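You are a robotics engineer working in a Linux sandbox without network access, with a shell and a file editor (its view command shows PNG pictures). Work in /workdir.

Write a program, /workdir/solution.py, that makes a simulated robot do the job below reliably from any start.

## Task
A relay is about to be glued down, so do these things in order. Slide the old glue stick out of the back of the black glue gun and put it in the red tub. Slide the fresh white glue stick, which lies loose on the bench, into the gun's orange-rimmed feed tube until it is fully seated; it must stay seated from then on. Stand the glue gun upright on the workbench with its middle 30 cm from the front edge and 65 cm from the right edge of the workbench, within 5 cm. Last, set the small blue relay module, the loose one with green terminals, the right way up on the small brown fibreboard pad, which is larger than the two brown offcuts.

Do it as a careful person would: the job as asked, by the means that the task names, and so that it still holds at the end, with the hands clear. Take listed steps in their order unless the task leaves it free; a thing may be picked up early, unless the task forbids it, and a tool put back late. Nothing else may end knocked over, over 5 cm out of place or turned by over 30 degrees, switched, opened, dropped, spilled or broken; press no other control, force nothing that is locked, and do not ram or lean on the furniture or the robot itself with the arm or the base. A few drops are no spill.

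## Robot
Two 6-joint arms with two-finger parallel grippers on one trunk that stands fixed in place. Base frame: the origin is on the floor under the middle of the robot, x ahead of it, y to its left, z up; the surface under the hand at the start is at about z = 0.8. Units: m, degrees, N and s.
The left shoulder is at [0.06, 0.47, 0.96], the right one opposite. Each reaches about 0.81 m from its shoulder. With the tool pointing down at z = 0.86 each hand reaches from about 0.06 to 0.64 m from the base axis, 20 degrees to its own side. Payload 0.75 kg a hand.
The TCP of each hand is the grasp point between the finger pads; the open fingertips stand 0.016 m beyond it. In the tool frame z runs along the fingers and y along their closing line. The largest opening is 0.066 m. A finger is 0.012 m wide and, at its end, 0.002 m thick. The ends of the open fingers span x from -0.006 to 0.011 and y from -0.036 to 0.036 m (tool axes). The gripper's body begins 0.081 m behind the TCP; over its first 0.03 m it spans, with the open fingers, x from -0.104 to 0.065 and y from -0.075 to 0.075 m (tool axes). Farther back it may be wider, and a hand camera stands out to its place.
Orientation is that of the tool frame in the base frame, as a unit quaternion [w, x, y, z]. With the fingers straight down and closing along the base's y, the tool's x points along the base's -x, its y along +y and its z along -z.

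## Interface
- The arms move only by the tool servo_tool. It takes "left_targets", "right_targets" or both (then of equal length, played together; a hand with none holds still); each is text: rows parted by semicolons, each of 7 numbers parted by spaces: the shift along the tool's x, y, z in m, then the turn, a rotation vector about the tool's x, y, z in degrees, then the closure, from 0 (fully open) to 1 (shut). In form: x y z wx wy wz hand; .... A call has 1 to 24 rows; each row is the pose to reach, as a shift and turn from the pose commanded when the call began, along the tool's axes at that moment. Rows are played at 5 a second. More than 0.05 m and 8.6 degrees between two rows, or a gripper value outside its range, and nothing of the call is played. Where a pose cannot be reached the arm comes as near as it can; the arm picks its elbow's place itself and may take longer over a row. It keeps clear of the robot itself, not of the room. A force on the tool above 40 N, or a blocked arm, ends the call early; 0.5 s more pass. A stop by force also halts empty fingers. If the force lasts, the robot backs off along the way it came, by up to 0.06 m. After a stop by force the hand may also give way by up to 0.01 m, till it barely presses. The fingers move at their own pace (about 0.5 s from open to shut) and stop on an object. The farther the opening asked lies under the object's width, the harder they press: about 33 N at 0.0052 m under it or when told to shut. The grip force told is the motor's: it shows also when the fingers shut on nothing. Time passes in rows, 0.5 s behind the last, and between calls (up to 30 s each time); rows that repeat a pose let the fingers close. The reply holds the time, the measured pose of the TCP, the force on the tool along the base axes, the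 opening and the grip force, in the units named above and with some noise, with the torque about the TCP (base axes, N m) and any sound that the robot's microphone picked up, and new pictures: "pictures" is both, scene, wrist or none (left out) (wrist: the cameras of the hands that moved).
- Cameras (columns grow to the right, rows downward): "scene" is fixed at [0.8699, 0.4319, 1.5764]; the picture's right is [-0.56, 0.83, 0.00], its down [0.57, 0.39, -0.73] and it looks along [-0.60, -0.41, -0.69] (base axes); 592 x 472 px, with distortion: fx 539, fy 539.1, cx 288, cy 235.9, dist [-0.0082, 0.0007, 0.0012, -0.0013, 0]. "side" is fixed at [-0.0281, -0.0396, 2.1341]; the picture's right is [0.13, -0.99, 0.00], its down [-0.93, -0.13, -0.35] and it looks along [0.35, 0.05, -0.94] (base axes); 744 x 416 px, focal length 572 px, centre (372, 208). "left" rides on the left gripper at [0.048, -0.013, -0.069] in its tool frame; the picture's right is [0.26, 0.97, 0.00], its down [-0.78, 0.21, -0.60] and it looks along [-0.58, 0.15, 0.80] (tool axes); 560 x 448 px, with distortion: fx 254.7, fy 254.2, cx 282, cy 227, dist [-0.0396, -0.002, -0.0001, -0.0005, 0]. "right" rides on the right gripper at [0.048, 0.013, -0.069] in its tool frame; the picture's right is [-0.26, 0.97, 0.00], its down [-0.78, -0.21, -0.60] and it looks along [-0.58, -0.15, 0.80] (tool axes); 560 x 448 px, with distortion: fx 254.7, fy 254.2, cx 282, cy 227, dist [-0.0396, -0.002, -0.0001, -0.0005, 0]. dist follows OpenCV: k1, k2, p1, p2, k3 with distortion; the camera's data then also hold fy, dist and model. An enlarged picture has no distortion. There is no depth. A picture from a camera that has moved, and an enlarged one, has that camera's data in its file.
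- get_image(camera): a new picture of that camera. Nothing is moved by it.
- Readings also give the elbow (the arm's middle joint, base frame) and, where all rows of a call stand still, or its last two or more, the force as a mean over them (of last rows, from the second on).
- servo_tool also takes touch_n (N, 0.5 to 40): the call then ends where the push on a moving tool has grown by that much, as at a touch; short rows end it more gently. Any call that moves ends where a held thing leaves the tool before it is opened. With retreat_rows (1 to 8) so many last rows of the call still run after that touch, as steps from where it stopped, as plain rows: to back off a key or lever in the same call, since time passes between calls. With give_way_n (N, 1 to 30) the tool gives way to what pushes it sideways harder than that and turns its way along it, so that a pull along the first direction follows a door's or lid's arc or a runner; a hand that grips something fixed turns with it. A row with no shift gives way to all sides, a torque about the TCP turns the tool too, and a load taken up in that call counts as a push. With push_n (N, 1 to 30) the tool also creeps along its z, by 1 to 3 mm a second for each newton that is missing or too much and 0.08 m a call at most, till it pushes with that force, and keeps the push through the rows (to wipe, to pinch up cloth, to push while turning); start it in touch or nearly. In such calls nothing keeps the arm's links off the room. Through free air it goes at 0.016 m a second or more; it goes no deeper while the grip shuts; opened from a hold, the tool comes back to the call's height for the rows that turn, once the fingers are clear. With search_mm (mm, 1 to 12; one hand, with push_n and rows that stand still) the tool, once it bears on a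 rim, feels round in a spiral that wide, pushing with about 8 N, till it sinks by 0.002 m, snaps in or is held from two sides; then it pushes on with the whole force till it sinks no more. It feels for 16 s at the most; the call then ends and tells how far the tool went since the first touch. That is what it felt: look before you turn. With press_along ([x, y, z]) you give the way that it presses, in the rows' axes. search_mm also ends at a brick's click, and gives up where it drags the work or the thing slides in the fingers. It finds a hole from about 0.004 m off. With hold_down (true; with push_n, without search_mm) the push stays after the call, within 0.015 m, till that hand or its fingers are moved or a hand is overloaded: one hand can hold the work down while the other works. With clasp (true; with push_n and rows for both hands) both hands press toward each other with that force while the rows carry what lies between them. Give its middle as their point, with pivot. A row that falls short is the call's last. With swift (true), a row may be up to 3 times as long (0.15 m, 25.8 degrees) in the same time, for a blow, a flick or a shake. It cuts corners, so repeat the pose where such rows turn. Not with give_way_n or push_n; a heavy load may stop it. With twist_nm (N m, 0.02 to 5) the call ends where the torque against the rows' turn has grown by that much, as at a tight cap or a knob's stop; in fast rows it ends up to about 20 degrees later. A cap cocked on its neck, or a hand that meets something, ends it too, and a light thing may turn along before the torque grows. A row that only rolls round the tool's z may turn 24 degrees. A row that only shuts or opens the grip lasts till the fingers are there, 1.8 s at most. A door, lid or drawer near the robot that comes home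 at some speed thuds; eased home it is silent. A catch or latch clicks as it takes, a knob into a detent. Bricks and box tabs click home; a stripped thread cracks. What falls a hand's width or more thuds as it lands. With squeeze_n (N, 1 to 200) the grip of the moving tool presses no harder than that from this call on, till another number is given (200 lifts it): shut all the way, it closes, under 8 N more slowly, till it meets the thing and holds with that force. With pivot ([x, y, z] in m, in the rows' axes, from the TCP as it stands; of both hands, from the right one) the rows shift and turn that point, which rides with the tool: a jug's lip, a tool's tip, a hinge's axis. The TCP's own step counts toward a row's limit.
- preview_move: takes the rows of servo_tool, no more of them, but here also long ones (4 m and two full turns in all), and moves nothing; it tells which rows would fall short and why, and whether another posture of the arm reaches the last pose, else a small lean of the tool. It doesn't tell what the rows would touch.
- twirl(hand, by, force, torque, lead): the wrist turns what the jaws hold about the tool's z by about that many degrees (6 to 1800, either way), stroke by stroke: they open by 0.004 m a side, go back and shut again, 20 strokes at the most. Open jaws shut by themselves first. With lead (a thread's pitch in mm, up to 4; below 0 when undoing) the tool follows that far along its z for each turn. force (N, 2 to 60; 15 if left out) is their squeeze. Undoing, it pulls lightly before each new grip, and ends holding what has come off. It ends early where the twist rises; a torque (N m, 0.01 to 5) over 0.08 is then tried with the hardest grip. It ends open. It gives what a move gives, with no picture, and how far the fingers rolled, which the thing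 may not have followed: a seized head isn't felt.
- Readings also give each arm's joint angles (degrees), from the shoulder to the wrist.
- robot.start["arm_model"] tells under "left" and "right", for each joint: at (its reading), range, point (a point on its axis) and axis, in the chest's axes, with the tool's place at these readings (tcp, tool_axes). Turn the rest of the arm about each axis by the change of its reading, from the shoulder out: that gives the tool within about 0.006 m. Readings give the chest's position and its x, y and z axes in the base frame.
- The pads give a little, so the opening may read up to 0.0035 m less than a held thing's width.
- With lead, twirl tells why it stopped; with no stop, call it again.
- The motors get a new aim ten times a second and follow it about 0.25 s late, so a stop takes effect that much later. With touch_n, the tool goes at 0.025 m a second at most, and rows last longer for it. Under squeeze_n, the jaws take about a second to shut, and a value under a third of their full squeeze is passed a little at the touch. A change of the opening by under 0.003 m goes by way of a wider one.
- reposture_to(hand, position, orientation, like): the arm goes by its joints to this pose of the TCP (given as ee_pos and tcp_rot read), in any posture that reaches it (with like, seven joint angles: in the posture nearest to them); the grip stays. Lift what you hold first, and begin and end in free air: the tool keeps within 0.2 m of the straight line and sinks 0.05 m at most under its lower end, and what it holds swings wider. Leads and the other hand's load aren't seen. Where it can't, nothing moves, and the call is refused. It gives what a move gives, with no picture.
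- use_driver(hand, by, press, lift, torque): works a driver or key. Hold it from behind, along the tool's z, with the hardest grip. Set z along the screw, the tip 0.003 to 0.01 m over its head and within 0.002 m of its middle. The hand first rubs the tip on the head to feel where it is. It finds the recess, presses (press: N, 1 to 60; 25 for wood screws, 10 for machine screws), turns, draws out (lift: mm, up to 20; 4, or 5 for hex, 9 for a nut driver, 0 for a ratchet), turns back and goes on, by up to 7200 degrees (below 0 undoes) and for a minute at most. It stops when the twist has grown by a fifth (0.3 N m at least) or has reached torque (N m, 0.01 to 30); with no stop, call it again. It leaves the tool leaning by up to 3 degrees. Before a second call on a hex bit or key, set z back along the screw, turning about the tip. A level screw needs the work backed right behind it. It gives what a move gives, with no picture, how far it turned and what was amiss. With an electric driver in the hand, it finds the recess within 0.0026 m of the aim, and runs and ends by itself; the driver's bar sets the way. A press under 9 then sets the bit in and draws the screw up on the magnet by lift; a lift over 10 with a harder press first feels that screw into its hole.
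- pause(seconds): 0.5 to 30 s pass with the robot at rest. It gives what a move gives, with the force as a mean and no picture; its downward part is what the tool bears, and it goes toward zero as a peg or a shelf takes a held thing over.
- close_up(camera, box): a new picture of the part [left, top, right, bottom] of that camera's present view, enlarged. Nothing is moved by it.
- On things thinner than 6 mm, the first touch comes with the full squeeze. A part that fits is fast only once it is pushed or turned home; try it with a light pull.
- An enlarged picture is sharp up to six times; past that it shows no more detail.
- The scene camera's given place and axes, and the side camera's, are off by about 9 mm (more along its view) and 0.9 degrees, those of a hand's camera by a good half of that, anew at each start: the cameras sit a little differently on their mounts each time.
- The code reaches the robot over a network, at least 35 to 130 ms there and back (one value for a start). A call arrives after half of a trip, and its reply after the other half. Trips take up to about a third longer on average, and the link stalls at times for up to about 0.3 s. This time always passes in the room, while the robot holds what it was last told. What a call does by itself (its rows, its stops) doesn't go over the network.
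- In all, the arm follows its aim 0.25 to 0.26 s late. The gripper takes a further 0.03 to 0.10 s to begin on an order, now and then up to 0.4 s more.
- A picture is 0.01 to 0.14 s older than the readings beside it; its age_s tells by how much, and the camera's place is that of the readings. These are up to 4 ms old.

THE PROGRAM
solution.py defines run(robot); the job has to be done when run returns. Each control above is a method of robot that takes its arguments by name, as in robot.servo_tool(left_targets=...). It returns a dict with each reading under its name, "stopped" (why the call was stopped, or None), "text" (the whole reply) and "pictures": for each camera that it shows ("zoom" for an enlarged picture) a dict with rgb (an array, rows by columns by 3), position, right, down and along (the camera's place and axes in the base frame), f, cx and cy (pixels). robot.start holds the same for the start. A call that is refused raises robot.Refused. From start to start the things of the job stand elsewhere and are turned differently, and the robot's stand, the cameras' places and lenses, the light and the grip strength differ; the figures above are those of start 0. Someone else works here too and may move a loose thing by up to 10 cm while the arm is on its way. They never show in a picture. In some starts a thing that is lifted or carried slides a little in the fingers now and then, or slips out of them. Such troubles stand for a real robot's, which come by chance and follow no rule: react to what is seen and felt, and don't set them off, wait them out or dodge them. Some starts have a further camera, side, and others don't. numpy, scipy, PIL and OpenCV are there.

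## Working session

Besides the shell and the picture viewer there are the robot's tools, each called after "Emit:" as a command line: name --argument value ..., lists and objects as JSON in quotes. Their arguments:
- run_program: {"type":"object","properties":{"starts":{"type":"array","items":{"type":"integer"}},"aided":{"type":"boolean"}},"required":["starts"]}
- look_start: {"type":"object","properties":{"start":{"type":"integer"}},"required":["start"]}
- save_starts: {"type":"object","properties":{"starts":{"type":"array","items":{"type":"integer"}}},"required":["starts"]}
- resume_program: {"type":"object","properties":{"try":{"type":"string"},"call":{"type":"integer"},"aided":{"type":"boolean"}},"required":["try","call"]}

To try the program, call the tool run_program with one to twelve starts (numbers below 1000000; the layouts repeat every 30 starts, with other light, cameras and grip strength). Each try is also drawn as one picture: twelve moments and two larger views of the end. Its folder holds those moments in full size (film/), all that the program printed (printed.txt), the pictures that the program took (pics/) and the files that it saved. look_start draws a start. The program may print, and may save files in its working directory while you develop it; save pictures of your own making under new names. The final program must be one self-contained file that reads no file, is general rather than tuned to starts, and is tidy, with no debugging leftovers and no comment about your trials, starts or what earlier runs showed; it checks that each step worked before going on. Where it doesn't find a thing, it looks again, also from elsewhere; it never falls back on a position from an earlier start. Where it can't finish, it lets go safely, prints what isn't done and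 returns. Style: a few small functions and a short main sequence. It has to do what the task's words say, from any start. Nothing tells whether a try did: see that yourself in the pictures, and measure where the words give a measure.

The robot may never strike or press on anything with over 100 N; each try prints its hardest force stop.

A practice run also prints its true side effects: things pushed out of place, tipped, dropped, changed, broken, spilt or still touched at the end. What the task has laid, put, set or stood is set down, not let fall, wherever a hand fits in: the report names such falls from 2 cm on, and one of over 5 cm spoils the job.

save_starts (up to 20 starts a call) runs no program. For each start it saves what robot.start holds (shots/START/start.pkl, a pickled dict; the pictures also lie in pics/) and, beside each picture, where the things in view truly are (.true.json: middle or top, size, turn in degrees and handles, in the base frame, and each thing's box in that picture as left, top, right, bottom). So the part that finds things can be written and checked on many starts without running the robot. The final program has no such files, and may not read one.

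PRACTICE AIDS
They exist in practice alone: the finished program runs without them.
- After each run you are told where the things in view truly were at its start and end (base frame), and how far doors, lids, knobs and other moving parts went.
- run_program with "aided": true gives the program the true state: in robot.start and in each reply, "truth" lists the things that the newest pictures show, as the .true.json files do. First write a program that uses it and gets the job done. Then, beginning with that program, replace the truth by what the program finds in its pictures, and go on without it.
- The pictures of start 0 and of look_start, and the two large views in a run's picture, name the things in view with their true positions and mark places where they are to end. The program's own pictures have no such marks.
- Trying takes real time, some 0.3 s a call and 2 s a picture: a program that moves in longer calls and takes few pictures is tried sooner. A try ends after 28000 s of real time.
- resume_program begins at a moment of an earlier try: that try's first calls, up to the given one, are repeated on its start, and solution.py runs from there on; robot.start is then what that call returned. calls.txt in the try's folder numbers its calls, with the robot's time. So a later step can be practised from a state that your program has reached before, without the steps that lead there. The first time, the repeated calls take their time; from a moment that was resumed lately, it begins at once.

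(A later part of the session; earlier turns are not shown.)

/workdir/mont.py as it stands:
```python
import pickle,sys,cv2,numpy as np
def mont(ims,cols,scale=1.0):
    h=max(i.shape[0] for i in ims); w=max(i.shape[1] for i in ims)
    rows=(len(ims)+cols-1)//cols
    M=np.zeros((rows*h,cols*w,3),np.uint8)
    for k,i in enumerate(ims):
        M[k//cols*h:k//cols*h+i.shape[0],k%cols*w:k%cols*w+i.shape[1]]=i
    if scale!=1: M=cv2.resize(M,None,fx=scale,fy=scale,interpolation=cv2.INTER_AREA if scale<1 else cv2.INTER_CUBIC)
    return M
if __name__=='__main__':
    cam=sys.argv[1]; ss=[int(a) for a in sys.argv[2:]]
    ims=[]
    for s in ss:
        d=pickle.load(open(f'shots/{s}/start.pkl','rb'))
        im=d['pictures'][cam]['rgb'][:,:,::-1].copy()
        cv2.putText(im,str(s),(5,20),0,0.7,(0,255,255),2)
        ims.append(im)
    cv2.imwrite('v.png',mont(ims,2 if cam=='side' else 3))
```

```bash
cd /workdir && cat src/a_head.py src/b_arm.py
```

```text
"""Swap the glue gun's stick, stand the gun at its place and set the relay on the pad.

Poses are 4x4 matrices in the base frame; lengths are metres and angles degrees.
"""
import itertools
from collections import namedtuple

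import cv2
import numpy as np
from numpy.linalg import inv, norm
from scipy import ndimage
from scipy.optimize import least_squares, minimize
from scipy.spatial import cKDTree
from scipy.spatial.transform import Rotation

BENCH = 0.8
OVERHEAD = 0.97


class Trouble(Exception):
    """A step did not work."""


# ---------------------------------------------------------------- geometry

def unit(v):
    return v / norm(v, axis=-1, keepdims=True)


def xyz(x, y, z):
    return np.stack(np.broadcast_arrays(x, y, z), -1).astype(float)


def shift(x=0, y=0, z=0):
    step = xyz(x, y, z)
    poses = np.zeros(step.shape[:-1] + (4, 4)) + np.eye(4)
    poses[..., :3, 3] = step
    return poses


def spin(x=0, y=0, z=0):
    turn = xyz(x, y, z)
    poses = shift(0 * turn[..., 0])
    poses[..., :3, :3] = Rotation.from_rotvec(turn.reshape(-1, 3), degrees=True).as_matrix().reshape(*turn.shape, 3)
    return poses


def every(*choices):
    """All the products of one pose from each choice."""
    poses = np.eye(4)
    for choice in choices:
        poses = poses.reshape(-1, 1, 4, 4) @ choice
    return poses.reshape(-1, 4, 4)


def place(pose):
    return pose[..., :3, 3]


def angles(pose):
    return Rotation.from_matrix(pose[..., :3, :3]).as_rotvec(degrees=True)


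def posed(pose, points):
    return points @ pose[..., :3, :3].swapaxes(-1, -2) + (place(pose) if pose.ndim == 2 else place(pose)[..., None, :])


def bearing(v):
    return np.degrees(np.arctan2(v[..., 1], v[..., 0]))


def between(start, end, share):
    """The pose at that share of the straight way from start to end."""
    return shift(*(share * place(end - start)).T) @ start @ spin(*(share * angles(inv(start) @ end)).T)


def ramp(value, low, high):
    return np.clip((value - low) / (high - low), 0, 1)


class View:
    """A white-balanced picture, with the poses of its camera and of the fingers before it."""

    def __init__(self, picture, hand, mount, white, opening):
        self.hand, self.camera, self.opening = hand, hand @ mount, opening
        self.rgb = np.float32(np.minimum(picture["rgb"] / white, 255 / np.max(white)))
        self.focal = np.array([picture["f"], picture.get("fy", picture["f"])])
        self.centre = np.array([picture["cx"], picture["cy"]])
        self.dist, self.layers = picture.get("dist", [0, 0]), {}

    def stretch(self, flat):
        square = np.sum(flat ** 2, -1, keepdims=True)
        return 1 + self.dist[0] * square + self.dist[1] * square ** 2

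    def pixels(self, points):
        local = posed(inv(self.camera), points)
        flat = np.clip(local[..., :2] / np.maximum(local[..., 2:], 1e-3), -1.5, 1.5)
        return flat * self.stretch(flat) * self.focal + self.centre

    def rays(self, pixels):
        flat = bent = (pixels - self.centre) / self.focal
        for _ in range(6):
            flat = bent / self.stretch(flat)
        return unit(xyz(*flat.T, 1))

    def sees(self, points):
        """Which points are in the picture and not behind the fingers."""
        eye = posed(inv(self.hand), place(self.camera))
        ray = posed(inv(self.hand), points) - eye
        near, far = (eye + ray * (x - eye[0]) / np.minimum(ray[..., :1], -1e-6) for x in (0.014, -0.008))
        free = (near[..., 2] > 0.019) | (np.maximum(abs(near[..., 1]), abs(far[..., 1])) < self.opening / 2 - 0.003)
        return free & np.all(abs(2 * self.pixels(points) / self.rgb.shape[1::-1] - 1) < 0.99, -1)

    def layer(self, tint):
        """The picture's colours, or how well they match a tint."""
        if tint not in self.layers:
            smooth = cv2.GaussianBlur(self.rgb, None, 0.7)
            self.layers[tint] = np.float32(tint(*cv2.split(cv2.cvtColor(smooth, cv2.COLOR_RGB2HSV)))) if tint else smooth
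        return self.layers[tint]

    def sample(self, points, tint=None):
        return cv2.remap(self.layer(tint), np.float32(self.pixels(points)), None, cv2.INTER_LINEAR)


# ---------------------------------------------------------------- arms

UPPER_ARM, FOREARM, HAND, ELBOW_CRANK, FULL_OPENING = 0.30585, 0.3, 0.2, 11.23, 0.066
JOINTS = [0, 1, 3, 4, 5, 6]
FINGERTIPS = np.array([[0.008, -0.0338, 0.0158], [0.008, 0.0338, 0.0158]])
# How far each joint trails its order: degrees, and degrees per metre of the hand's leverage on it.
FRICTION, LEVER_FRICTION = np.array([0.13, 0.4, 0.42, 0.15, 0.15, 0.1]), np.array([0, 1.45, 0, 0, 0, 0])
SAG = np.array([0, 2.8, 1.0, 2.4, 1.0, 0])


def hand_points(opening):
    """Points on the fingers, the gripper's body and its camera housing, in the tool frame."""
    fingers = [(x * (1 + 1.2 * back), side * (opening / 2 + 0.002 + 0.035 * back), 0.016 - 0.07 * back)
               for back in (0, 0.2, 0.45, 0.7, 1) for x in (-0.006, 0.011) for side in (-1, 1)]
    body = itertools.product((-0.03, 0.02, 0.065), np.linspace(-0.075, 0.075, 5), (-0.081, -0.115))
    housing = itertools.product((-0.104, -0.07), (-0.022, 0.022), (-0.081, -0.115))
    return np.array([*fingers, *body, *housing])


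def camera_pose(picture):
    axes = np.column_stack([picture["right"], picture["down"], picture["along"]])
    return shift(*picture["position"]) @ spin(*angles(axes))


class Arm:
    """One arm with its hand camera, moved by way of its joint angles."""

    def __init__(self, robot, side):
        self.robot, self.side, self.sign = robot, side, 1 if side == "left" else -1
        model, self.picture = robot.start["arm_model"][side], robot.start["pictures"][side]
        self.shoulder = np.add(robot.start["chest position"], model["point"][1]).round(3)
        self.limits = np.array(model["range"])[JOINTS].T
        self.order = np.array(model["at"])[JOINTS]
        self.offsets, self.white, self.closure = np.zeros(6), 255.0, 0.0
        self.other = self.load = self.held = None
        self.read(robot.start)
        self.told_mount = self.mount = inv(self.pose) @ camera_pose(self.picture)

    def links(self, q):
        """The frames behind the waist, shoulder, elbow, forearm twist, wrist bend and at the TCP."""
        waist, shoulder, elbow, twist, bend, roll = np.transpose(q)
        return list(itertools.accumulate([
            shift(*self.shoulder) @ spin(z=-self.sign * waist), spin(y=shoulder + ELBOW_CRANK),
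            shift(z=UPPER_ARM) @ spin(y=elbow - ELBOW_CRANK), spin(z=-self.sign * twist),
            shift(z=FOREARM) @ spin(y=bend), shift(z=HAND) @ spin(z=-self.sign * roll)], np.matmul))

    def forward(self, q):
        return self.links(q)[-1]

    def inverse(self, pose):
        span = place(pose @ shift(z=-HAND)) - self.shoulder
        yaw, length = bearing(span), norm(span, axis=-1)
        rise = np.degrees(np.arcsin(span[..., 2] / length))
        lift, drop = (np.degrees(np.arccos(np.clip((a * a + length ** 2 - b * b) / (2 * a * length), -1, 1)))
                      for a, b in [(UPPER_ARM, FOREARM), (FOREARM, UPPER_ARM)])
        wrist = spin(y=rise - drop - 90) @ spin(z=-yaw) @ pose
        twist, roll = bearing(wrist[..., 2]), bearing(wrist[..., 2, :2] * [-1, 1])
        bend = np.degrees(np.arccos(np.clip(wrist[..., 2, 2], -1, 1)))
        return np.stack([-self.sign * yaw, 90 - rise - lift - ELBOW_CRANK, lift + drop + ELBOW_CRANK,
                         -self.sign * twist, bend, -self.sign * roll], -1)

    def strain(self, poses):
        """Zero in an easy posture; it grows toward a joint limit, a straight elbow or a straight wrist."""
        q = self.inverse(poses)
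        room = np.minimum(q - np.maximum(self.limits[0] + 10, [-90, -90, 40, -110, 15, -180]), self.limits[1] - 10 - q)
        return np.where(room.min(-1) > 0, np.sum(2 * ramp(room, 30, 0) ** 2, -1), np.inf)

    def hull(self):
        """Points on the hand and on its load, in the tool frame."""
        return np.vstack([hand_points(self.width), *(posed(self.held, self.load.points[::5]) if self.load else [])])

    def body(self, q):
        """Points on the forearm, the hand and its load at these joint angles."""
        _, _, elbow, _, wrist, hand = self.links(q)
        line = xyz(0, 0, np.linspace(0, FOREARM, 9))
        return np.concatenate([posed(elbow, line), posed(wrist, line[:3]), posed(hand, self.hull())], -2)

    def levers(self, q):
        links = self.links(q)
        return np.stack([np.cross(link[..., :3, axis], place(links[-1] - link))[..., 2]
                         for link, axis in zip(links, (2, 1, 1, 2, 1, 2))], -1) * [1, 1, 1, -self.sign, 1, 1]

    def resting(self, q):
        """The order that holds the arm at these joint angles."""
        return q - self.offsets + SAG * self.levers(q)

    def friction(self, q):
        return FRICTION + LEVER_FRICTION * abs(self.levers(q))

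    def read(self, reply):
        self.width = reply[self.side + "_width"]
        self.force = reply[self.side + "_wrist_force"]  # DEV
        told = self.forward(np.array(reply[self.side + "_joint angles"])[JOINTS])
        told[:3, 3] = reply[self.side + "_ee_pos"]
        self.q = self.inverse(told) + self.offsets
        self.pose = self.forward(self.q)

    def joints_of(self, picture):
        return self.inverse(camera_pose(picture) @ inv(self.told_mount))

    def view(self, picture):
        return View(picture, self.forward(self.joints_of(picture) + self.offsets), self.mount, self.white, self.width)

    def sight(self, distance):
        """The pose, in the tool frame, so far along the camera's clear line of sight past the fingers."""
        return shift(*place(self.mount)) @ spin(y=-14) @ shift(z=distance)

    def shoot(self):
        return self.robot.get_image(camera=self.side)["pictures"][self.side]

    def zoom(self, point, span):
        """An enlarged view of so many metres round a point."""
        whole = View(self.picture, self.pose, self.mount, self.white, self.width)
        size = np.array(whole.rgb.shape[1::-1])
        half = size / 2 * np.clip(span / norm(point - place(whole.camera)) * whole.focal[1] / size[1], 0.17, 0.95)
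        middle = np.clip(whole.pixels(point), half, size - half)
        box = [int(v) for v in np.r_[middle - half, middle + half]]
        return self.view(self.robot.close_up(camera=self.side, box=box)["pictures"]["zoom"])

    def play(self, orders):
        for first in range(0, len(orders), 24):
            part = np.array(orders[first:first + 24])
            steps = inv(self.forward(self.order)) @ self.forward(part)
            rows = np.c_[place(steps), angles(steps), np.full(len(part), self.closure)]
            text = ";".join(" ".join(f"{v:.6f}" for v in row) for row in rows)
            reply = self.robot.servo_tool(**{self.side + "_targets": text})
            self.read(reply)
            self.order = self.resting(self.q) if reply["stopped"] else part[-1]
            if reply["stopped"]:
                raise Trouble(f"the {self.side} arm was stopped: {reply['stopped']}")
            if self.load and not self.holding():
                raise Trouble(f"the {self.load.name} is not in the fingers")

    def ease(self, order):
        self.play(np.linspace(self.order, order, 5)[1:])

    def holding(self):
        return bool(self.load) and abs(self.width / self.load.grip.width - 1) < 0.6

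    def anchor(self):
        """Order the present pose outright, so that the pose from which rows count is known exactly."""
        order = self.resting(self.q)
        pose = self.forward(order)
        self.read(self.robot.reposture_to(
            hand=self.side, position=place(pose).tolist(), like=np.insert(order, 2, 0).tolist(),
            orientation=Rotation.from_matrix(pose[:3, :3]).as_quat(scalar_first=True).tolist()))
        self.order = order

    def fingers(self, opening):
        self.closure = max(1 - opening / FULL_OPENING, 0)
        self.ease(self.order)

    def travel(self, pose):
        """Swing to a pose, with the hand and its load raised over everything on the way."""
        way = np.linspace(self.q, self.inverse(pose), 20)
        way = np.vstack([way[0], way, way[-1]])
        points = self.hull()
        for _ in range(4):
            way[1:-1, 1] -= 100 * np.maximum(OVERHEAD - posed(self.forward(way[1:-1]), points)[..., 2].min(1), 0)
        way = np.vstack([self.order, self.resting(way)])
        poses = self.forward(way)
        steps = inv(poses[:-1]) @ poses[1:]
        rows = np.r_[0, np.cumsum(np.maximum(norm(place(steps), axis=1) / 0.04, norm(angles(steps), axis=1) / 7.5))]
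        times = np.r_[np.arange(0.5, rows[-1] - 0.3), rows[-1] + np.array([-0.3, 0, 0])]
        self.play(np.transpose([np.interp(times, rows, joint) for joint in way.T]))

    def leads(self, way):
        """How far each joint's order must run ahead along a way to overcome its friction."""
        return self.friction(way) * np.clip(np.gradient(way, axis=0) * min(len(way), 4) / 0.1, -1, 1)

    def line(self, pose, step):
        length = max(norm(place(pose - self.pose)), 0.004 * norm(angles(inv(self.pose) @ pose)))
        return between(self.pose, pose, np.linspace(0, 1, int(length / step) + 2)[:, None])

    def glide(self, pose, speed=0.05):
        """Go straight to a pose."""
        way = self.inverse(self.line(pose, speed / 5))
        rest, leads = self.resting(way), self.leads(way)
        self.play([*(rest + leads), *[rest[-1] + leads[-1]] * 2, rest[-1]])

    def creep(self, pose, step=0.004, point=np.zeros(3)):
        """Edge toward a pose, steering a point of the tool frame along its line, unless something holds it back."""
        poses, bias = self.line(pose, step), np.zeros(3)
        ahead = unit(posed(pose, point) - posed(self.pose, point))
        for aim, lead in zip(poses[1:], self.leads(self.inverse(poses))):
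            self.ease(self.resting(self.inverse(shift(*bias) @ aim)) + lead)
            miss = posed(aim, point) - posed(self.pose, point)
            bias += 0.4 * miss
            if miss @ ahead > 0.008:
                break
        say("   creep", step, "miss", miss * 1000, "bias", bias * 1000, "left", place(pose - self.pose) * 1000, self.force)
        self.ease(self.resting(self.q))


def matches(views):
    """Features that two pictures share: both pictures' numbers and both rays in camera axes."""
    sift, found = cv2.SIFT_create(contrastThreshold=0.02, enable_precise_upscale=True), []
    features = [sift.detectAndCompute(np.uint8(255 * view.rgb.mean(2) / view.rgb.max()), None) for view in views]
    rays = [view.rays(np.array([key.pt for key in keys])) for view, (keys, _) in zip(views, features)]
    for i, j in itertools.combinations(range(len(views)), 2):
        pairs = cv2.BFMatcher().knnMatch(features[i][1], features[j][1], 2)
        found += [(i, j, rays[i][a.queryIdx], rays[j][a.trainIdx]) for a, b in pairs if a.distance < 0.7 * b.distance]
    return map(np.array, zip(*[f for f in found if norm(f[2] - f[3]) > 0.02]))


def fingertips(arm, pictures):
    """Rays, in camera axes, to the near corners of the open fingertips, which are dark in every picture."""
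    brightest = np.max([picture["rgb"] for picture in pictures], 0).mean(2) / arm.white.mean()
    pixels = np.argwhere(ndimage.median_filter(brightest, 3) < 0.55)[:, ::-1]
    view = arm.view(pictures[0])
    sides = np.sign(pixels[:, 0] - view.pixels(place(view.hand))[0])
    return view.rays(np.array([min(pixels[sides == side], key=lambda p: 0.7 * side * p[0] + p[1]) for side in (-1, 1)]))


def white_point(pictures):
    """The colour of the bench, which is the brightest surface; its cast is taken where it is not overexposed."""
    def brightest(colours):
        return np.median(colours[colours.mean(1) >= np.percentile(colours.mean(1), 70)], axis=0)

    colours = np.concatenate([picture["rgb"][::4, ::4].reshape(-1, 3) for picture in pictures])
    cast = brightest(colours[colours.max(1) < 248])
    return cast * np.max(brightest(colours) / cast)


def calibrate(arms, shots):
    """Fit each arm's white point, joint offsets and camera mount so that all the pictures agree."""
    for arm in arms:
        arm.white = white_point(shots[arm])
    first, second, ray1, ray2 = matches([arm.view(picture) for arm in arms for picture in shots[arm]])
    joints = {arm: np.array([arm.joints_of(picture) for picture in shots[arm]]) for arm in arms}
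    tips = np.array([fingertips(arm, shots[arm]) for arm in arms])
    spread = np.array([0.8, 0.3, 0.4, 3, 2, 3, 0.003, 0.003, 0.006, 0.4, 0.4, 0.2])

    def misses(x, tolerance):
        for arm, error in zip(arms, x.reshape(2, 12) * spread):
            arm.offsets, arm.mount = error[:6], arm.told_mount @ shift(*error[6:9]) @ spin(*error[9:])
        cameras = np.concatenate([arm.forward(joints[arm] + arm.offsets) @ arm.mount for arm in arms])
        base = unit(place(cameras[second] - cameras[first]))
        u, v = (np.einsum("nij,nj->ni", cameras[k, :3, :3], ray) for k, ray in [(first, ray1), (second, ray2)])
        miss = np.sum(base * np.cross(u, v), 1) / norm(np.c_[np.cross(base, u), np.cross(base, v)], axis=1)
        tips_miss = [unit(posed(inv(arm.mount), FINGERTIPS)) for arm in arms] - tips
        return np.r_[miss / np.hypot(miss, tolerance), tips_miss.ravel() / 0.004, x]

    x = np.zeros(24)
    for tolerance in (0.05, 0.015, 0.005, 0.002):
        x = least_squares(misses, x, args=(tolerance,), max_nfev=20).x
    if np.sum(abs(misses(x, 0.002)[:len(first)]) < 0.7) < 60:
        raise Trouble("the hand cameras' pictures do not agree")
```

```bash
cd /workdir && cat src/c_things.py src/d_sight.py
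```

```text
# ---------------------------------------------------------------- things

def near_hue(hue, middle, width):
    return ramp(abs((hue - middle + 180) % 360 - 180), width, 0.6 * width)


def red(hue, saturation, value):
    return near_hue(hue, 2, 16) * ramp(saturation, 0.15, 0.3) * ramp(value, 0.12, 0.2)


def orange(hue, saturation, value):
    return near_hue(hue, 17, 8) * ramp(saturation * value, 0.12, 0.3) * ramp(saturation, 0.35, 0.5)


def brown(hue, saturation, value):
    return near_hue(hue, 32, 17) * ramp(saturation, 0.2, 0.3) * ramp(saturation, 0.75, 0.65) * ramp(value, 0.2, 0.3)


def green(hue, saturation, value):
    return near_hue(hue, 135, 55) * ramp(saturation, 0.12, 0.25) * ramp(value, 0.1, 0.2)


def blue(hue, saturation, value):
    return near_hue(hue, 180, 100) * ramp(saturation, 0.15, 0.35) * ramp(saturation * value, 0.06, 0.12)


def ivory(hue, saturation, value):
    """Pale, faintly yellow and a little darker than what lies around."""
    plain, shade = ndimage.minimum_filter((saturation < 0.3) & (value > 0.35), 5), value * (1 - saturation) + 0.01
    darker = ramp(ndimage.grey_closing(shade, 31) / shade, 1.06, 1.2)
    return near_hue(hue, 45, 60) * ramp(saturation, 0.01, 0.06) * plain * darker


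def black(hue, saturation, value):
    return ramp(value, 0.55, 0.25) * ramp(saturation * value, 0.14, 0.07)


def dark(hue, saturation, value):
    return ramp(value, 0.85, 0.4)


def white(hue, saturation, value):
    return ramp(value, 0.55, 0.95) * ramp(saturation, 0.2, 0.1)


def streak(hue, saturation, value):
    """Thin and pale amid strong colour."""
    return ramp(ndimage.grey_closing(saturation, 11) - saturation, 0.1, 0.2) * ramp(saturation, 0.45, 0.35)


def block(length, width, height):
    ticks = [np.linspace(-size / 2, size / 2, int(size / 0.01) + 2) for size in (length, width, height)]
    return xyz(*np.meshgrid(*ticks)).reshape(-1, 3) + [0, 0, height / 2]


def rod(pose, stations, radii):
    """Points on a round body along the pose's x axis."""
    along = np.union1d(stations, np.arange(stations[0], stations[-1], 0.01))[:, None]
    radius, angle = np.interp(along, stations, radii), np.linspace(0, 2 * np.pi, 16, endpoint=False)
    return posed(pose, xyz(along, radius * np.cos(angle), radius * np.sin(angle)).reshape(-1, 3))


def grid(middle, cells, step):
    ticks = np.arange(-cells, cells + 1) * step
    return middle + xyz(*np.meshgrid(ticks, ticks), 0)


def silhouette(shape, parts):
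    mask = np.zeros(shape, np.uint8)
    for corners in parts:
        cv2.fillConvexPoly(mask, cv2.convexHull(np.int32(16 * corners)), 1, shift=4)
    return mask


class Thing:
    """A thing made of convex parts of one tint. Its frame stands on the bench under its middle."""

    def __init__(self, name, tint, parts, grain, grip=None, symmetry=180):
        self.name, self.tint, self.parts, self.grain, self.grip = name, tint, parts, grain, grip
        self.points, self.symmetry, self.pose = np.vstack(parts), symmetry, None
        self.height = self.points[:, 2].max()
        self.radius = norm(self.points[:, :2], axis=1).max()
        self.decoys, self.views = [], []

    def middle(self):
        return posed(self.pose, xyz(0, 0, self.height / 2))

    def distance(self, points):
        return cKDTree(posed(self.pose, self.points)).query(points, distance_upper_bound=0.1)[0]

    def within(self, reach, points):
        return self.distance(points).min(-1) < reach

    def turns(self):
        """The poses that cannot be told from the thing's own."""
        return every(self.pose, spin(z=np.arange(0, 360, self.symmetry)))

    def outline(self, eye, yaw, cells, step):
        """The cells round the thing's middle that it covers when seen from there."""
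        bundles = [posed(shift(z=-self.height / 2) @ spin(z=yaw), part) - eye for part in self.parts]
        corners = [(eye[:2] - rays[:, :2] * eye[2] / np.minimum(rays[:, 2:], -0.01)) / step + cells for rays in bundles]
        return np.float32(silhouette((2 * cells + 1,) * 2, corners))

    def match(self, views, near, reach, step, yaws):
        """The score and pose of the best fit of the thing's outline to its tint in the views."""
        cells, slack = int((self.radius + 0.6 * self.height + 0.01) / step), int(reach / step) + 1
        middle = xyz(near[0], near[1], BENCH + self.height / 2)
        floor, rim = grid(middle, cells + slack, step), np.ones((2 * round(1.5 * self.grain / step) + 1,) * 2)
        fit, shown = np.zeros((2, len(yaws), 2 * slack + 1, 2 * slack + 1))
        apart = np.all([decoy.distance(floor) > 0.012 for decoy in self.decoys], 0)
        for view in views:
            seen = np.float32(view.sees(floor))
            tinted = seen * apart * view.sample(floor, self.tint)
            for k, yaw in enumerate(yaws if seen[cells:-cells, cells:-cells].any() else []):
                inside = self.outline(place(view.camera) - middle, yaw, cells, step)
                around = cv2.dilate(inside, rim) - inside
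                fit[k] += cv2.matchTemplate(tinted, inside / inside.sum() - around / around.sum(), cv2.TM_CCORR)
                shown[k] += cv2.matchTemplate(seen, inside / inside.sum(), cv2.TM_CCORR)
        scores = fit / (shown + 0.1 * len(views))
        k, row, column = np.unravel_index(scores.argmax(), scores.shape)
        return scores.max(), shift(*floor[cells + row, cells + column, :2], BENCH) @ spin(z=yaws[k])

    def spot(self, views, centres, reach, heading=None):
        """Look for the thing round these centres, first coarsely and then finely: its score and pose."""
        def polished(pose):
            for share in (0.5, 0.2):
                around = bearing(pose[:, 0]) + share * pitch * np.linspace(-2, 2, 9)
                score, pose = self.match(views, place(pose), 5 * share * self.grain, share * self.grain, around)
            return score, pose

        pitch = 200 * self.grain / self.radius
        yaws = np.arange(0, self.symmetry, pitch) if heading is None else heading + np.arange(-90, 90, pitch)
        fits = sorted((self.match(views, near, reach, self.grain, yaws) for near in centres), key=lambda fit: -fit[0])
        return max((polished(pose) for _, pose in fits[:3]), key=lambda fit: fit[0])

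    def refine(self, views):
        """Fit a tall, dark thing's place, turn and sideways lean to these views and the earlier ones."""
        def moved(x):
            return self.pose @ shift(*x[:2] / 1000, self.height / 2) @ spin(x[2], 0, x[3]) @ shift(z=-self.height / 2)

        def contrast(view, pose):
            layer, band = view.layer(dark), np.ones((7, 7))
            mask = silhouette(layer.shape, [view.pixels(posed(pose, part)) for part in self.parts])
            return cv2.mean(layer, mask - cv2.erode(mask, band))[0] - cv2.mean(layer, cv2.dilate(mask, band) - mask)[0]

        self.views += views
        self.pose = moved(minimize(
            lambda x: (x[2] / 100) ** 2 - sum(contrast(view, moved(x)) for view in self.views), np.zeros(4),
            method="Nelder-Mead", options={"initial_simplex": 5 * np.eye(5, 4) - 1, "xatol": 0.1, "fatol": 1e-3}).x)


class Grip:
    """The ways to pinch a thing about a pose's x axis, each with a cost for how far it departs from square."""

    def __init__(self, axis, rolls, leans, depth, width, opening):
        self.width, self.opening = width, opening
        self.poses = every(axis, spin(x=rolls), spin(y=180 - np.array(leans)), spin(z=(0, 180)), shift(-0.0025, 0, -depth))
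        self.costs = np.repeat([(roll / max(rolls)) ** 2 + (lean / 40) ** 2 for roll in rolls for lean in leans], 2)


STICK_LENGTH, STICK_RADIUS, SEAT_DEPTH = 0.1, 0.0035, 0.062
TIP = shift(STICK_LENGTH / 2, 0, STICK_RADIUS)  # a stick's leading end
MOUTH = shift(-0.0105, 0, 0.1135) @ spin(y=52)  # x runs into the gun's feed tube
ROUND = np.arange(-180, 180, 15)


def make_gun():
    barrel = rod(MOUTH, [0.002, 0.005, 0.01, 0.025, 0.062, 0.073, 0.092], [0.01, 0.014, 0.016, 0.0173, 0.022, 0.021, 0.013])
    nose = rod(MOUTH, [0.092, 0.122], [0.013, 0.0055])
    handle = rod(MOUTH @ shift(0.043) @ spin(y=89), [0, 0.106], [0.014, 0.014])
    grip = Grip(MOUTH @ shift(0.05), range(-20, 21, 10), (-10, 0, 10, 20), -0.006, 0.039, FULL_OPENING)
    return Thing("glue gun", black, [barrel, nose, handle], 0.005, grip, symmetry=360)


def make_stick(name, depth):
    grip = Grip(TIP @ shift(-0.08), range(-10, 11, 5), range(-40, 51, 10), depth, 2 * STICK_RADIUS, 0.024)
    return Thing(name, ivory, [rod(TIP, [-STICK_LENGTH, 0], [STICK_RADIUS] * 2)], 0.002, grip)


def make_relay():
    grip = Grip(shift(z=0.011), range(-10, 11, 5), range(0, 41, 10), 0.011, 0.015, 0.042)
    return Thing("relay", blue, [block(0.042, 0.03, 0.002), block(0.019, 0.015, 0.017)], 0.0025, grip)


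def make_tub():
    solid = block(0.11, 0.09, 0.04)
    return Thing("tub", red, [solid[np.any(abs(solid - (0, 0, 0.04)) > (0.054, 0.044, 0.039), 1)]], 0.005)


def make_pad():
    return Thing("pad", brown, [block(0.08, 0.06, 0.006)], 0.004)


def make_fixture(parts):
    fixture = Thing("fixture", None, parts, None)
    fixture.pose = np.eye(4)
    return fixture


# ---------------------------------------------------------------- sighting along the feed tube

FINE, BLUR, RIM_RADIUS, RIM_DEPTH = 0.0002, 0.0015, 0.0097, 0.003


def sheet(frame, along, across, slope=0.0):
    """Points on the frame's x-y plane; the rows run along x, sheared by slope."""
    x, y = np.meshgrid(along, across)
    return posed(frame, xyz(x, y + slope * x, 0))


def ring_gauge(view, frame):
    """Where the orange rim's lip lies on the frame's x-y plane: x, y and no slope."""
    ticks = np.arange(-0.022, 0.022, FINE)
    rim = view.sample(sheet(frame, ticks, ticks), orange) > 0.5
    labels, count = ndimage.label(ndimage.binary_opening(rim, iterations=3))
    for label in sorted(range(1, count + 1), key=lambda label: -np.sum(labels == label)):
        y, x = ticks[np.argwhere(labels == label)].T
        if abs(np.ptp(y) - 2 * RIM_RADIUS) < 0.002:
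            eye = posed(inv(frame), place(view.camera))
            return x.max() + RIM_RADIUS * (eye[0] - x.max()) / eye[2] - RIM_DEPTH, (y.min() + y.max()) / 2, 0
    raise Trouble("the feed tube's rim is not in sight")


def end_gauge(view, frame, behind, ahead):
    """Where a stick that runs along the frame's x axis ends on its x-y plane: x, y and slope."""
    across, radius = np.arange(-0.024, 0.024, FINE), round(STICK_RADIUS / FINE)

    def edges(along, slope):
        change = ndimage.gaussian_filter(view.sample(sheet(frame, along, across, slope)), (1.5, 2, 0), order=(1, 0, 0))
        strength = ndimage.maximum_filter1d(np.tanh(norm(change, axis=2) / 0.04), 3, axis=0)
        return np.sqrt(strength[2 * radius:] * strength[:-2 * radius])

    slopes = np.arange(-0.3, 0.3, 0.006)
    scores = np.array([edges(np.arange(-behind, 0, 0.001), slope).mean(1) for slope in slopes])
    k, row = np.unravel_index(scores.argmax(), scores.shape)
    along = np.arange(-behind, ahead, 0.0005)
    end = along[np.cumsum(np.minimum(edges(along, slopes[k])[row] / scores.max(), 1) - 0.55).argmax()]
    say("      gauge", round(scores.max(), 2), np.array([end, across[row + radius], slopes[k] * 0.0573]) * 1000)
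    return end - BLUR, across[row + radius], slopes[k]


def sighted(views, axis, gauge, *limits):
    """A pose corrected by what a gauge reads in views from different sides of its x axis."""
    for _ in range(2):
        turns = spin(x=[bearing(posed(inv(axis), place(view.camera))[1:]) - 90 for view in views])
        read = np.array([gauge(view, axis @ turn, *limits) for view, turn in zip(views, turns)])
        (y, y_slope), (z, z_slope) = np.linalg.lstsq(turns[:, 1:3, 1], read[:, 1:], rcond=None)[0]
        axis = axis @ shift(read[:, 0].min(), y, z) @ spin(*np.degrees([0, -z_slope, y_slope]))
    return axis
```

```bash
cd /workdir && cat dev/x_thread.py; cat mk.sh; cat dev/t_thr.py; cat mp.py; sed -n '/^def thread/,/^def slide/p' /tmp/e_before_mid.py; ls runs/038_start215568 | head -30; ls runs/038_start215568/pics | wc -l
```

```text
_thread = thread
class Enough(BaseException): pass
def thread(scene, arm, roll):
    for k in range(3):
        _thread(scene, arm, roll); say('IN', k)
        slide(arm, -0.035)
    raise ZeroDivisionError
# mk.sh [peek|nopeek] [experiment]
cat src/*.py $2 dev/spy.py > solution.py
[ "$1" = nopeek ] && sed -i 's/^PEEK = True/PEEK = False/' solution.py
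python -m py_compile solution.py
import cv2,sys,numpy as np,glob
sys.path.insert(0,'.')
from mont import mont
ims=[]
for a in sys.argv[2:]:
    r,ns=a.split(':'); run=glob.glob('runs/0*_start'+r)[-1] if '_' not in r else 'runs/'+r
    for n in ns.split(','):
        im=cv2.imread(f'{run}/pics/{int(n):03d}_zoom.png'); h=cv2.cvtColor(im,cv2.COLOR_BGR2HSV)
        m=np.uint8((h[...,0]>5)&(h[...,0]<14)&(h[...,1]>140)&(h[...,2]>60)); k,l,st,c=cv2.connectedComponentsWithStats(cv2.morphologyEx(m,cv2.MORPH_OPEN,np.ones((3,3))))
        i=1+np.argmax([st[j,4]/(1+np.hypot(*(c[j]-(280,224)))/150)**3 for j in range(1,k)])
        cr=cv2.resize(cv2.getRectSubPix(im,(130,130),tuple(c[i])),None,fx=2,fy=2,interpolation=cv2.INTER_CUBIC); cv2.putText(cr,f'{r[-6:]} {n}',(5,15),0,0.5,(0,255,255),1); ims.append(cr)
cv2.imwrite('v.png',mont(ims,int(sys.argv[1]),1))
import sys,cv2,glob,os
from mont import mont
# mp.py run cols scale patterns...
a=sys.argv[1].split(':'); run=glob.glob(f'runs/{int(a[0]):03d}_start'+(a[1] if len(a)>1 else '*'))[0]; cols=int(sys.argv[2]); sc=float(sys.argv[3])
fs=[]
for p in sys.argv[4:]: fs+=sorted(glob.glob(f'{run}/{p}.png' if '/' in p else f'{run}/pics/{p}.png'))
ims=[]
for f in fs:
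    im=cv2.imread(f); cv2.putText(im,os.path.basename(f)[:-4],(5,20),0,0.7,(0,255,255),2); ims.append(im)
cv2.imwrite('v.png',mont(ims,cols,sc)); print(len(ims))
def thread(scene, arm, roll):
    """Line the held stick up by the other hand's camera and put its tip in the tube, aiming off by any miss seen."""
    def hand(depth):
        return scene.gun.pose @ MOUTH @ shift(depth, *aim) @ spin(x=roll) @ inv(arm.held @ TIP)

    aim = np.zeros(2)
    arm.travel(hand(-0.03))
    for _ in range(6):
        arm.glide(hand(-0.022), 0.02)
        views, tip = watch_tube(scene, arm.other), arm.pose @ arm.held @ TIP
        error = inv(tip) @ sighted(views, tip, end_gauge, 0.045, 0.012)
        arm.held = arm.held @ TIP @ error @ inv(TIP)
        say("tip fix", place(error) * 1000, angles(error))
        if norm(place(error)) < 0.004:
            arm.creep(hand(0.008), 0.002, place(arm.held @ TIP))
            views, mouth = watch_tube(scene, arm.other), scene.gun.pose @ MOUTH
            say("   entered", place(inv(scene.gun.pose @ MOUTH) @ arm.pose @ arm.held @ TIP) * 1000, "aim", aim * 1000)
            if norm(place((arm.pose - hand(0.008)) @ arm.held @ TIP)) < 0.004:
                return
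            miss = inv(mouth) @ sighted(views, mouth, end_gauge, 0.045, 0)
            aim -= 0.7 * np.clip(place(miss)[1:], -0.003, 0.003)
    raise Trouble("the fresh stick does not find the feed tube")


def slide(arm, length):
calls.txt
dump.pkl
film
film.png
log.pkl
pics
printed.txt
say.txt
settle.pkl
solution.py
266
```

```bash
cd /workdir && ls runs/038_start215568/pics | grep png | tr '\n' ' '; echo; grep -n -e 'tip fix' -e stage -e entered -e seen -e ^IN -e '!!' -e 'watch cost' -e 'creep' runs/038_start215568/say.txt | cut -c1-190 | sed -n 1,70p; cat runs/038_start215568/printed.txt | tail
```

```text
000_left.png 000_right.png 000_scene.png 000_side.png 007_left.png 010_left.png 012_left.png 015_left.png 017_left.png 019_left.png 022_left.png 025_right.png 027_right.png 030_right.png 032_right.png 035_right.png 037_right.png 039_right.png 044_left.png 048_left.png 052_left.png 096_left.png 101_zoom.png 102_left.png 104_zoom.png 105_left.png 126_right.png 148_left.png 153_zoom.png 154_left.png 156_zoom.png 157_left.png 162_right.png 165_right.png 168_right.png 171_right.png 175_right.png 192_zoom.png 194_zoom.png 205_zoom.png 207_zoom.png 215_zoom.png 217_zoom.png 236_zoom.png 239_zoom.png 242_zoom.png 244_zoom.png 254_zoom.png 256_zoom.png 264_zoom.png 267_zoom.png 281_zoom.png 284_zoom.png 287_zoom.png 289_zoom.png 300_zoom.png 303_zoom.png 310_zoom.png 312_zoom.png 330_zoom.png 332_zoom.png 336_zoom.png 339_zoom.png 348_zoom.png 350_zoom.png 358_zoom.png 360_zoom.png 374_zoom.png 376_zoom.png 379_zoom.png 381_zoom.png 391_zoom.png 394_zoom.png 402_zoom.png 404_zoom.png 422_zoom.png 424_zoom.png 427_zoom.png 429_zoom.png 438_zoom.png 442_zoom.png 450_zoom.png 452_zoom.png 466_zoom.png 468_zoom.png 474_zoom.png 476_zoom.png 485_zoom.png 488_zoom.png 496_zoom.png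 498_zoom.png 517_zoom.png 519_zoom.png 522_zoom.png 524_zoom.png 532_zoom.png 535_zoom.png 541_zoom.png 543_zoom.png 559_zoom.png 561_zoom.png 565_zoom.png 567_zoom.png 578_zoom.png 580_zoom.png 587_zoom.png 589_zoom.png 602_zoom.png 604_zoom.png 607_zoom.png 609_zoom.png 617_zoom.png 619_zoom.png 628_zoom.png 630_zoom.png 645_zoom.png 647_zoom.png 652_zoom.png 654_zoom.png 664_zoom.png 666_zoom.png 674_zoom.png 676_zoom.png 691_zoom.png 694_zoom.png 698_zoom.png 700_zoom.png 708_zoom.png 710_zoom.png 718_zoom.png 720_zoom.png 735_zoom.png 737_zoom.png 
9:   creep 0.004 miss [1.4 0.6 0.5] bias [ 0.9  0.1 -1.8] left [1.4 0.6 0.5] [-18.0, 9.0, 3.4]
11:   creep 0.004 miss [-1.3  0.2 -4. ] bias [ 0.7 -1.9  2.3] left [-1.3  0.2 -4. ] [2.8, -3.3, 5.9]
14:watch cost 5.4 cos 0.26
22:   creep 0.004 miss [ 0.5 -0.7 -0. ] bias [ 0.5 -0.  -0.7] left [ 0.5 -0.7 -0. ] [-10.2, -18.1, 3.0]
25:   creep 0.004 miss [-0.5 -0.5 -0.9] bias [1.5 0.8 1.8] left [-0.5 -0.5 -0.9] [4.3, 3.5, 7.1]
28:watch cost 5.4 cos 0.26
41:   creep 0.004 miss [-0.9  0.2 -2.9] bias [-0.3  0.1 -0.9] left [-0.9  0.2 -2.9] [-10.9, -13.0, 9.3]
43:watch cost 7.2 cos 0.5
49:tip fix [-1.  -2.1 -1.1] [0.  0.6 0.9]
50:   creep 0.002 miss [ 0.6 -0.1  2.5] bias [-0.5 -0.2 -4.3] left [1.2 0.2 2.2] [25.3, 17.4, -2.1]
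51:watch cost 7.9 cos 0.5
57:   stage -0.012 fix [-4.   1.6  1. ] at [-10.4   0.2  -0.4]
58:   creep 0.002 miss [-1.2 -0.3 -3.6] bias [-0.1 -0.1 -2.3] left [-0.8  0.1 -3.9] [9.7, 7.1, -2.7]
59:watch cost 7.1 cos 0.5
65:   stage -0.005 fix [-4.  -2.5 -0.8] at [-9.1 -1.2  2.2]
66:   creep 0.001 miss [-0.1 -0.3  0.7] bias [ 0.1 -0.  -0.4] left [0.1 0.1 0.6] [11.0, 6.1, 0.3]
67:   entered [-0.8 -0.4  0. ]
68:   creep 0.002 miss [-2.3  0.3 -5.7] bias [-1.8  0.4 -6.9] left [-1.6  1.3 -5.9] [23.8, 16.2, -0.9]
69:   entered [ 2.  -0.2  1.6]
70:watch cost 6.2 cos 0.5
76:   seen [-5.   1.  -1.2] at [2.8 0.6 3.1]
77:watch cost 6.1 cos 0.5
83:tip fix [-0.5  2.1  0. ] [-0.  -1.7 -0.2]
84:   creep 0.002 miss [-1.5 -0.  -0.1] bias [-1.  -0.2 -3.5] left [-1.   0.  -0.4] [25.0, 17.6, -1.9]
85:watch cost 6.1 cos 0.5
91:   stage -0.012 fix [-4.  -0.9  0.5] at [-14.3  -1.4  -0.8]
92:   creep 0.002 miss [0.1 0.5 1. ] bias [-0.8 -0.1 -2.9] left [0.5 0.9 0.9] [24.8, 16.7, -4.5]
93:watch cost 6.3 cos 0.5
99:   stage -0.005 fix [-4.   1.5 -0.9] at [-5.  -0.6 -0.1]
100:   creep 0.001 miss [-0.5 -0.7 -1.2] bias [-0.4 -0.4 -4.8] left [ 0.3 -0.1 -1.6] [21.6, 15.1, -1.8]
101:   entered [-0.9 -0.8 -0.4]
102:   creep 0.002 miss [-2.7  0.8 -5.8] bias [-1.7 -0.1 -7.7] left [-1.5  2.  -6.3] [16.9, 11.0, -0.9]
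103:   entered [ 0.9 -0.3  2.1]
104:watch cost 7.4 cos 0.5
110:   seen [-4.  -0.1 -0.2] at [1.7 0.3 1.1]
111:watch cost 6.5 cos 0.5
117:tip fix [-0.5 -1.7 -0.2] [-0.   1.4 -0.8]
118:   creep 0.002 miss [-0.6  0.2 -0.6] bias [-0.4  0.9  0.9] left [-0.3  0.1 -0.8] [-0.3, -1.8, 1.2]
119:watch cost 6.6 cos 0.5
125:   stage -0.012 fix [-4.   1.4  0.6] at [-12.9  -0.1   0.6]
126:   creep 0.002 miss [-0.9  0.6  1. ] bias [-0.9 -0.1 -3.1] left [-0.5  1.1  0.8] [25.8, 18.2, -1.7]
127:watch cost 6.8 cos 0.5
133:   stage -0.005 fix [-4.   2.   0.3] at [-7.2  0.  -1. ]
134:   creep 0.001 miss [-0.2 -0.1 -0.5] bias [-0.8  0.6 -3.1] left [ 0.3  0.4 -0.6] [15.5, 11.4, -3.9]
135:   entered [-2.5 -1.1  1.1]
136:   creep 0.002 miss [-3.   0.1 -6.6] bias [ -3.1  -0.7 -11.1] left [-2.1  1.8 -6.7] [22.7, 15.8, 0.9]
137:   entered [ 0.6 -0.8  2.2]
138:watch cost 8.8 cos 0.5
144:   seen [-4.  -1.9  0.4] at [ 0.9 -1.8  0.6]
145:watch cost 6.4 cos 0.5
151:tip fix [ 1.  -1.1 -0.3] [-0.  -0.6  0.5]
152:   creep 0.002 miss [-0.3 -0.2  0.2] bias [-1.   0.2 -4.2] left [ 0.2 -0.2 -0.1] [19.3, 15.5, -2.2]
153:watch cost 6.1 cos 0.26
159:   stage -0.012 fix [-4.  -2.6 -0.1] at [-11.6  -0.4   0.4]
160:   creep 0.002 miss [-0.8  0.1 -0.9] bias [-0.9  0.1 -3. ] left [-0.2  0.3 -1.3] [24.4, 18.3, -1.2]
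161:watch cost 6.6 cos 0.5
167:   stage -0.005 fix [-4.   0.4 -0.2] at [-5.9  0.2 -0.3]
168:   creep 0.001 miss [0.7 0.8 2.1] bias [0.1 0.3 0.5] left [0.8 0.7 2. ] [20.1, 14.6, -4.2]
169:   entered [0.6 0.6 0.2]
170:   creep 0.002 miss [-1.8 -0.2 -5.7] bias [-0.5 -0.2 -7.2] left [-1.4  0.7 -5.7] [23.1, 17.1, -1.1]
171:   entered [ 2.4 -0.1  1.8]
172:watch cost 6.8 cos 0.5
178:   seen [-4.  -1.6 -0.4] at [3.3 0.9 0.8]
179:watch cost 5.8 cos 0.5
185:tip fix [-1.5  0.2  0.8] [0.  0.4 0.1]
186:   creep 0.002 miss [-0.2 -0.7 -2.4] bias [-0.7 -0.1 -7.3] left [ 0.4 -0.3 -2.7] [19.1, 12.9, -0.2]
187:watch cost 6.5 cos 0.5
193:   stage -0.012 fix [-4.  -0.3 -0.3] at [-14.   -1.5   2.1]
194:   creep 0.002 miss [-0.5  0.5 -1.6] bias [-0.5 -0.6 -4.8] left [-0.1  1.1 -1.7] [11.5, 9.1, -3.4]
195:watch cost 5.8 cos 0.5
    done = attempt(robot, scene, step)
  File "solution.py", line 1180, in attempt
    return step(scene)
  File "solution.py", line 1145, in feed_fresh
    thread(scene, arm, angles(inv(scene.gun.pose @ MOUTH) @ way.goal)[0])
    ~~~~~~^^^^^^^^^^^^^^^^^^^^^^^^^^^^^^^^^^^^^^^^^^^^^^^^^^^^^^^^^^^^^^^
  File "solution.py", line 1213, in thread
    raise ZeroDivisionError
ZeroDivisionError
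```

```bash
cd /workdir && python mp.py 38:215568 4 0.7 192_zoom 194_zoom 205_zoom 207_zoom 215_zoom 217_zoom 236_zoom 239_zoom 264_zoom 267_zoom 281_zoom 284_zoom
```

```text
12
```

View /workdir/v.png

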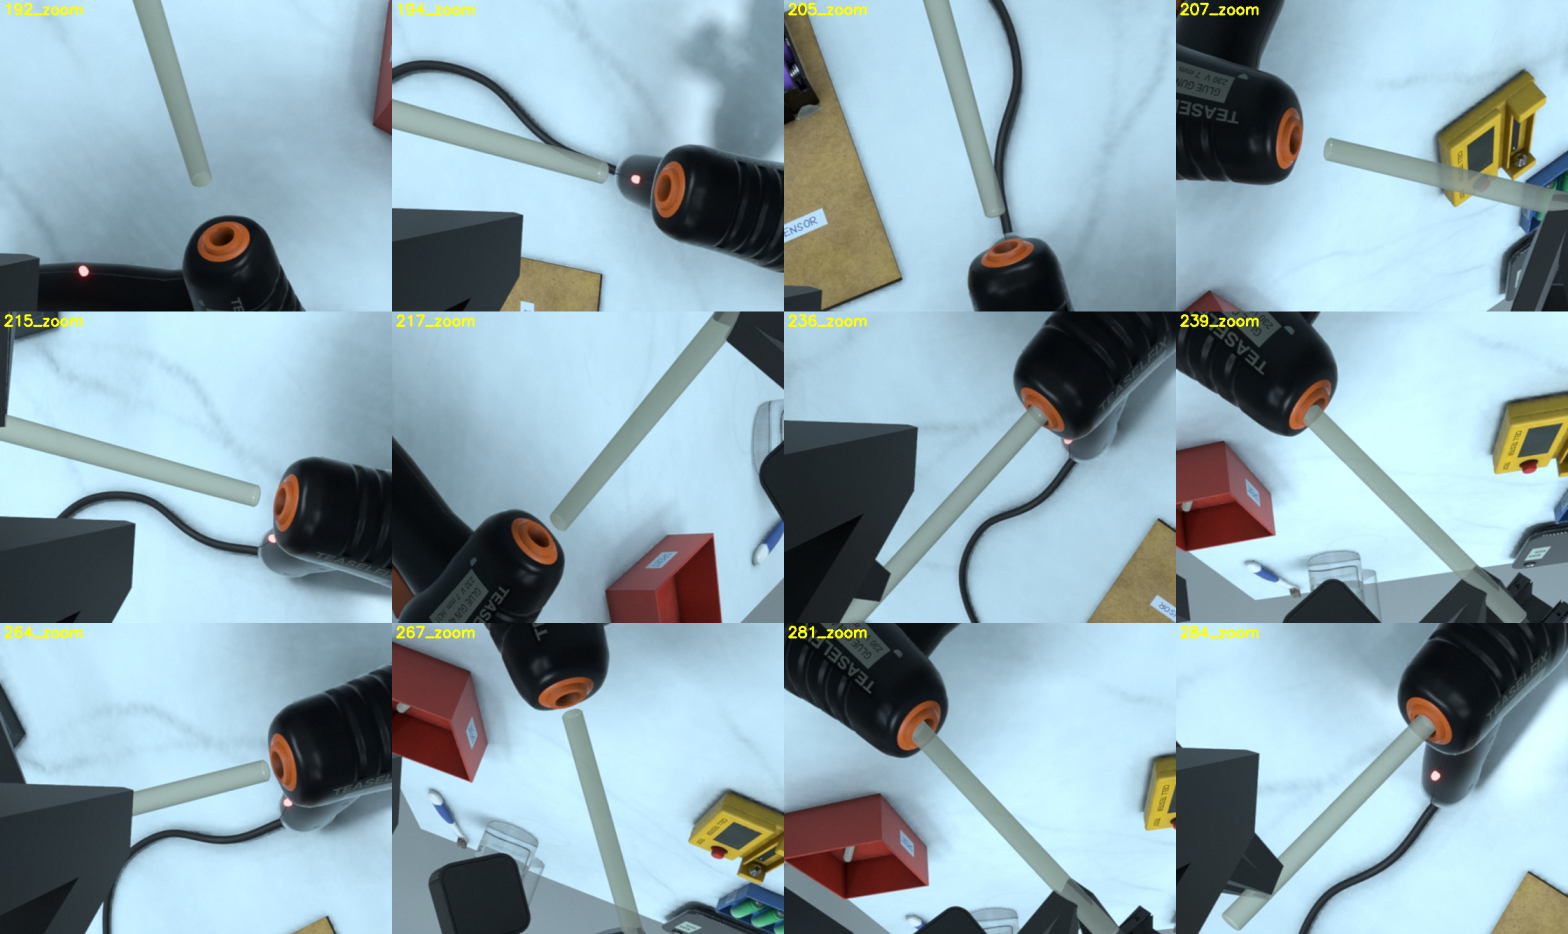

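```bash
cd /workdir && cat dev/spy.py; ls dev; sed -n 215,240p runs/038_start215568/calls.txt | cut -c1-200
```

```text
import pickle as _pk, traceback as _tb
DUMP = []; LOG = []
class Spy:
    def __init__(s, robot):
        s._r = robot; s.log = [('start', {}, robot.start)]; s.start = robot.start; s.Refused = robot.Refused
    def __getattr__(s, name):
        def f(**k):
            o = getattr(s._r, name)(**k); s.log.append((name, k, o)); return o
        return f
    def save(s):
        _pk.dump(LOG, open('settle.pkl', 'wb'))
        _pk.dump(s.log, open('log.pkl', 'wb'))
        _pk.dump([([dict(v.__dict__, layers={}, rgb=np.float16(v.rgb)) for v in d[0]], *d[1:]) for d in DUMP], open('dump.pkl', 'wb'))
np.set_printoptions(suppress=True, linewidth=200, precision=1)
_NAMES = {'glue gun': 'glue gun', 'fresh stick': 'hot glue stick', 'old stick': 'hot glue stick', 'relay': 'relay module', 'tub': 'spent cell tub', 'pad': 'fibreboard mounting pad'}
def note(what, thing, score):
    T = [t for t in SPY.log[-1][2].get('truth', []) if t['name'] == _NAMES[thing.name]]
    out = f'[{len(SPY.log) - 1}] {what} {thing.name} {score:.2f} at {place(thing.pose) * 1000} {bearing(thing.pose[:, 0]):.1f} lean {np.degrees(np.arcsin(thing.pose[2, 1])):.1f}'
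    if T:
        t = min(T, key=lambda t: norm(t['centre'] - place(thing.pose)))
        out += f" err {(posed(thing.pose, xyz(0, 0, min(thing.height / 2, 0.06))) - t['centre']) * 1000} {(bearing(thing.pose[:, 0]) - t['yaw'] + 45) % 90 - 45:.1f} tilt {t['tilt']}"
    say(out)
    if thing.name == 'glue gun' and what in ('refined', 'confirm') and T: LOG.append(([dict(v.__dict__, layers={}, rgb=np.float16(v.rgb)) for v in thing.views], thing.pose, t, what))
_F = open('say.txt', 'w'); _print = print
def say(*a): _print(*a, file=_F, flush=True)
def print(*a): say('!!', len(SPY.log) - 1, *a); _print(len(SPY.log) - 1, *a)
PEEK = True
def peek(point, span=0.14):
    if not PEEK: return
    p = SPY.start['pictures']['scene']; v = View(p, camera_pose(p), np.eye(4), 255, 0); size = np.array(v.rgb.shape[1::-1])
    half = size / 2 * np.clip(span / norm(point - place(v.camera)) * v.focal[1] / size[1], 0.17, 0.95)
    m = np.clip(v.pixels(point), half, size - half)
    SPY.close_up(camera='scene', box=[int(x) for x in np.r_[m - half, m + half]])
_run = run
def run(robot):
    global SPY
    SPY = Spy(robot)
    for c in ('left', 'right', 'scene'):
        if c not in SPY.start['pictures']: SPY.start['pictures'][c] = robot.get_image(camera=c)['pictures'][c]
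    try: _run(SPY)
    except Exception: print(_tb.format_exc()[-600:])
    finally: SPY.save()
_ts = tint_share
def tint_share(scene, thing, tint):
    r = _ts(scene, thing, tint); say('share', thing.name, r); return r
ana1.py
ana2.py
ana3.py
ana4.py
arm0.py
base0.py
calib.py
cl.pkl
clutter.pkl
e1.py
e2.py
e3.py
e4.py
e5.py
e6.py
ed.py
kin.py
load.py
note.py
spy.py
t_69.py
t_by.py
t_cal.py
t_cal2.py
t_clut.py
t_col.py
t_conf.py
t_cr.py
t_creep.py
t_det.py
t_edge.py
t_edge2.py
t_edge3.py
t_edge4.py
t_end.py
t_ends.py
t_expo.py
t_expo2.py
t_expo3.py
t_expo4.py
t_expo5.py
t_expo6.py
t_gm.py
t_green.py
t_gun.py
t_kin.py
t_lag.py
t_lag2.py
t_lag3.py
t_lost.py
t_margin.py
t_miss.py
t_mock.py
t_plan.py
t_plan2.py
t_ref.py
t_ref2.py
t_ring.py
t_ring2.py
t_sight.py
t_thr.py
t_tip.py
t_tip2.py
t_tub.py
t_white.py
t_yaw.py
x_creep.py
x_drop.py
x_gun.py
x_lean.py
x_ring.py
x_thread.py
215 408.8 s servo_tool
216 410.2 s servo_tool
217 412.9 s servo_tool
218 413.1 s close_up
219 416.3 s servo_tool
220 416.4 s close_up
221 418.5 s servo_tool
222 419.9 s servo_tool
223 421.3 s servo_tool
224 422.8 s servo_tool
225 424.2 s servo_tool
226 425.6 s servo_tool
227 429.7 s servo_tool
228 429.9 s close_up
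229 434.5 s servo_tool
230 434.6 s close_up
231 436.6 s servo_tool
232 438.1 s servo_tool
233 439.5 s servo_tool
234 440.9 s servo_tool
235 442.4 s servo_tool
236 443.8 s servo_tool
237 445.4 s servo_tool
238 446.9 s servo_tool
239 448.3 s servo_tool
240 449.7 s servo_tool
```

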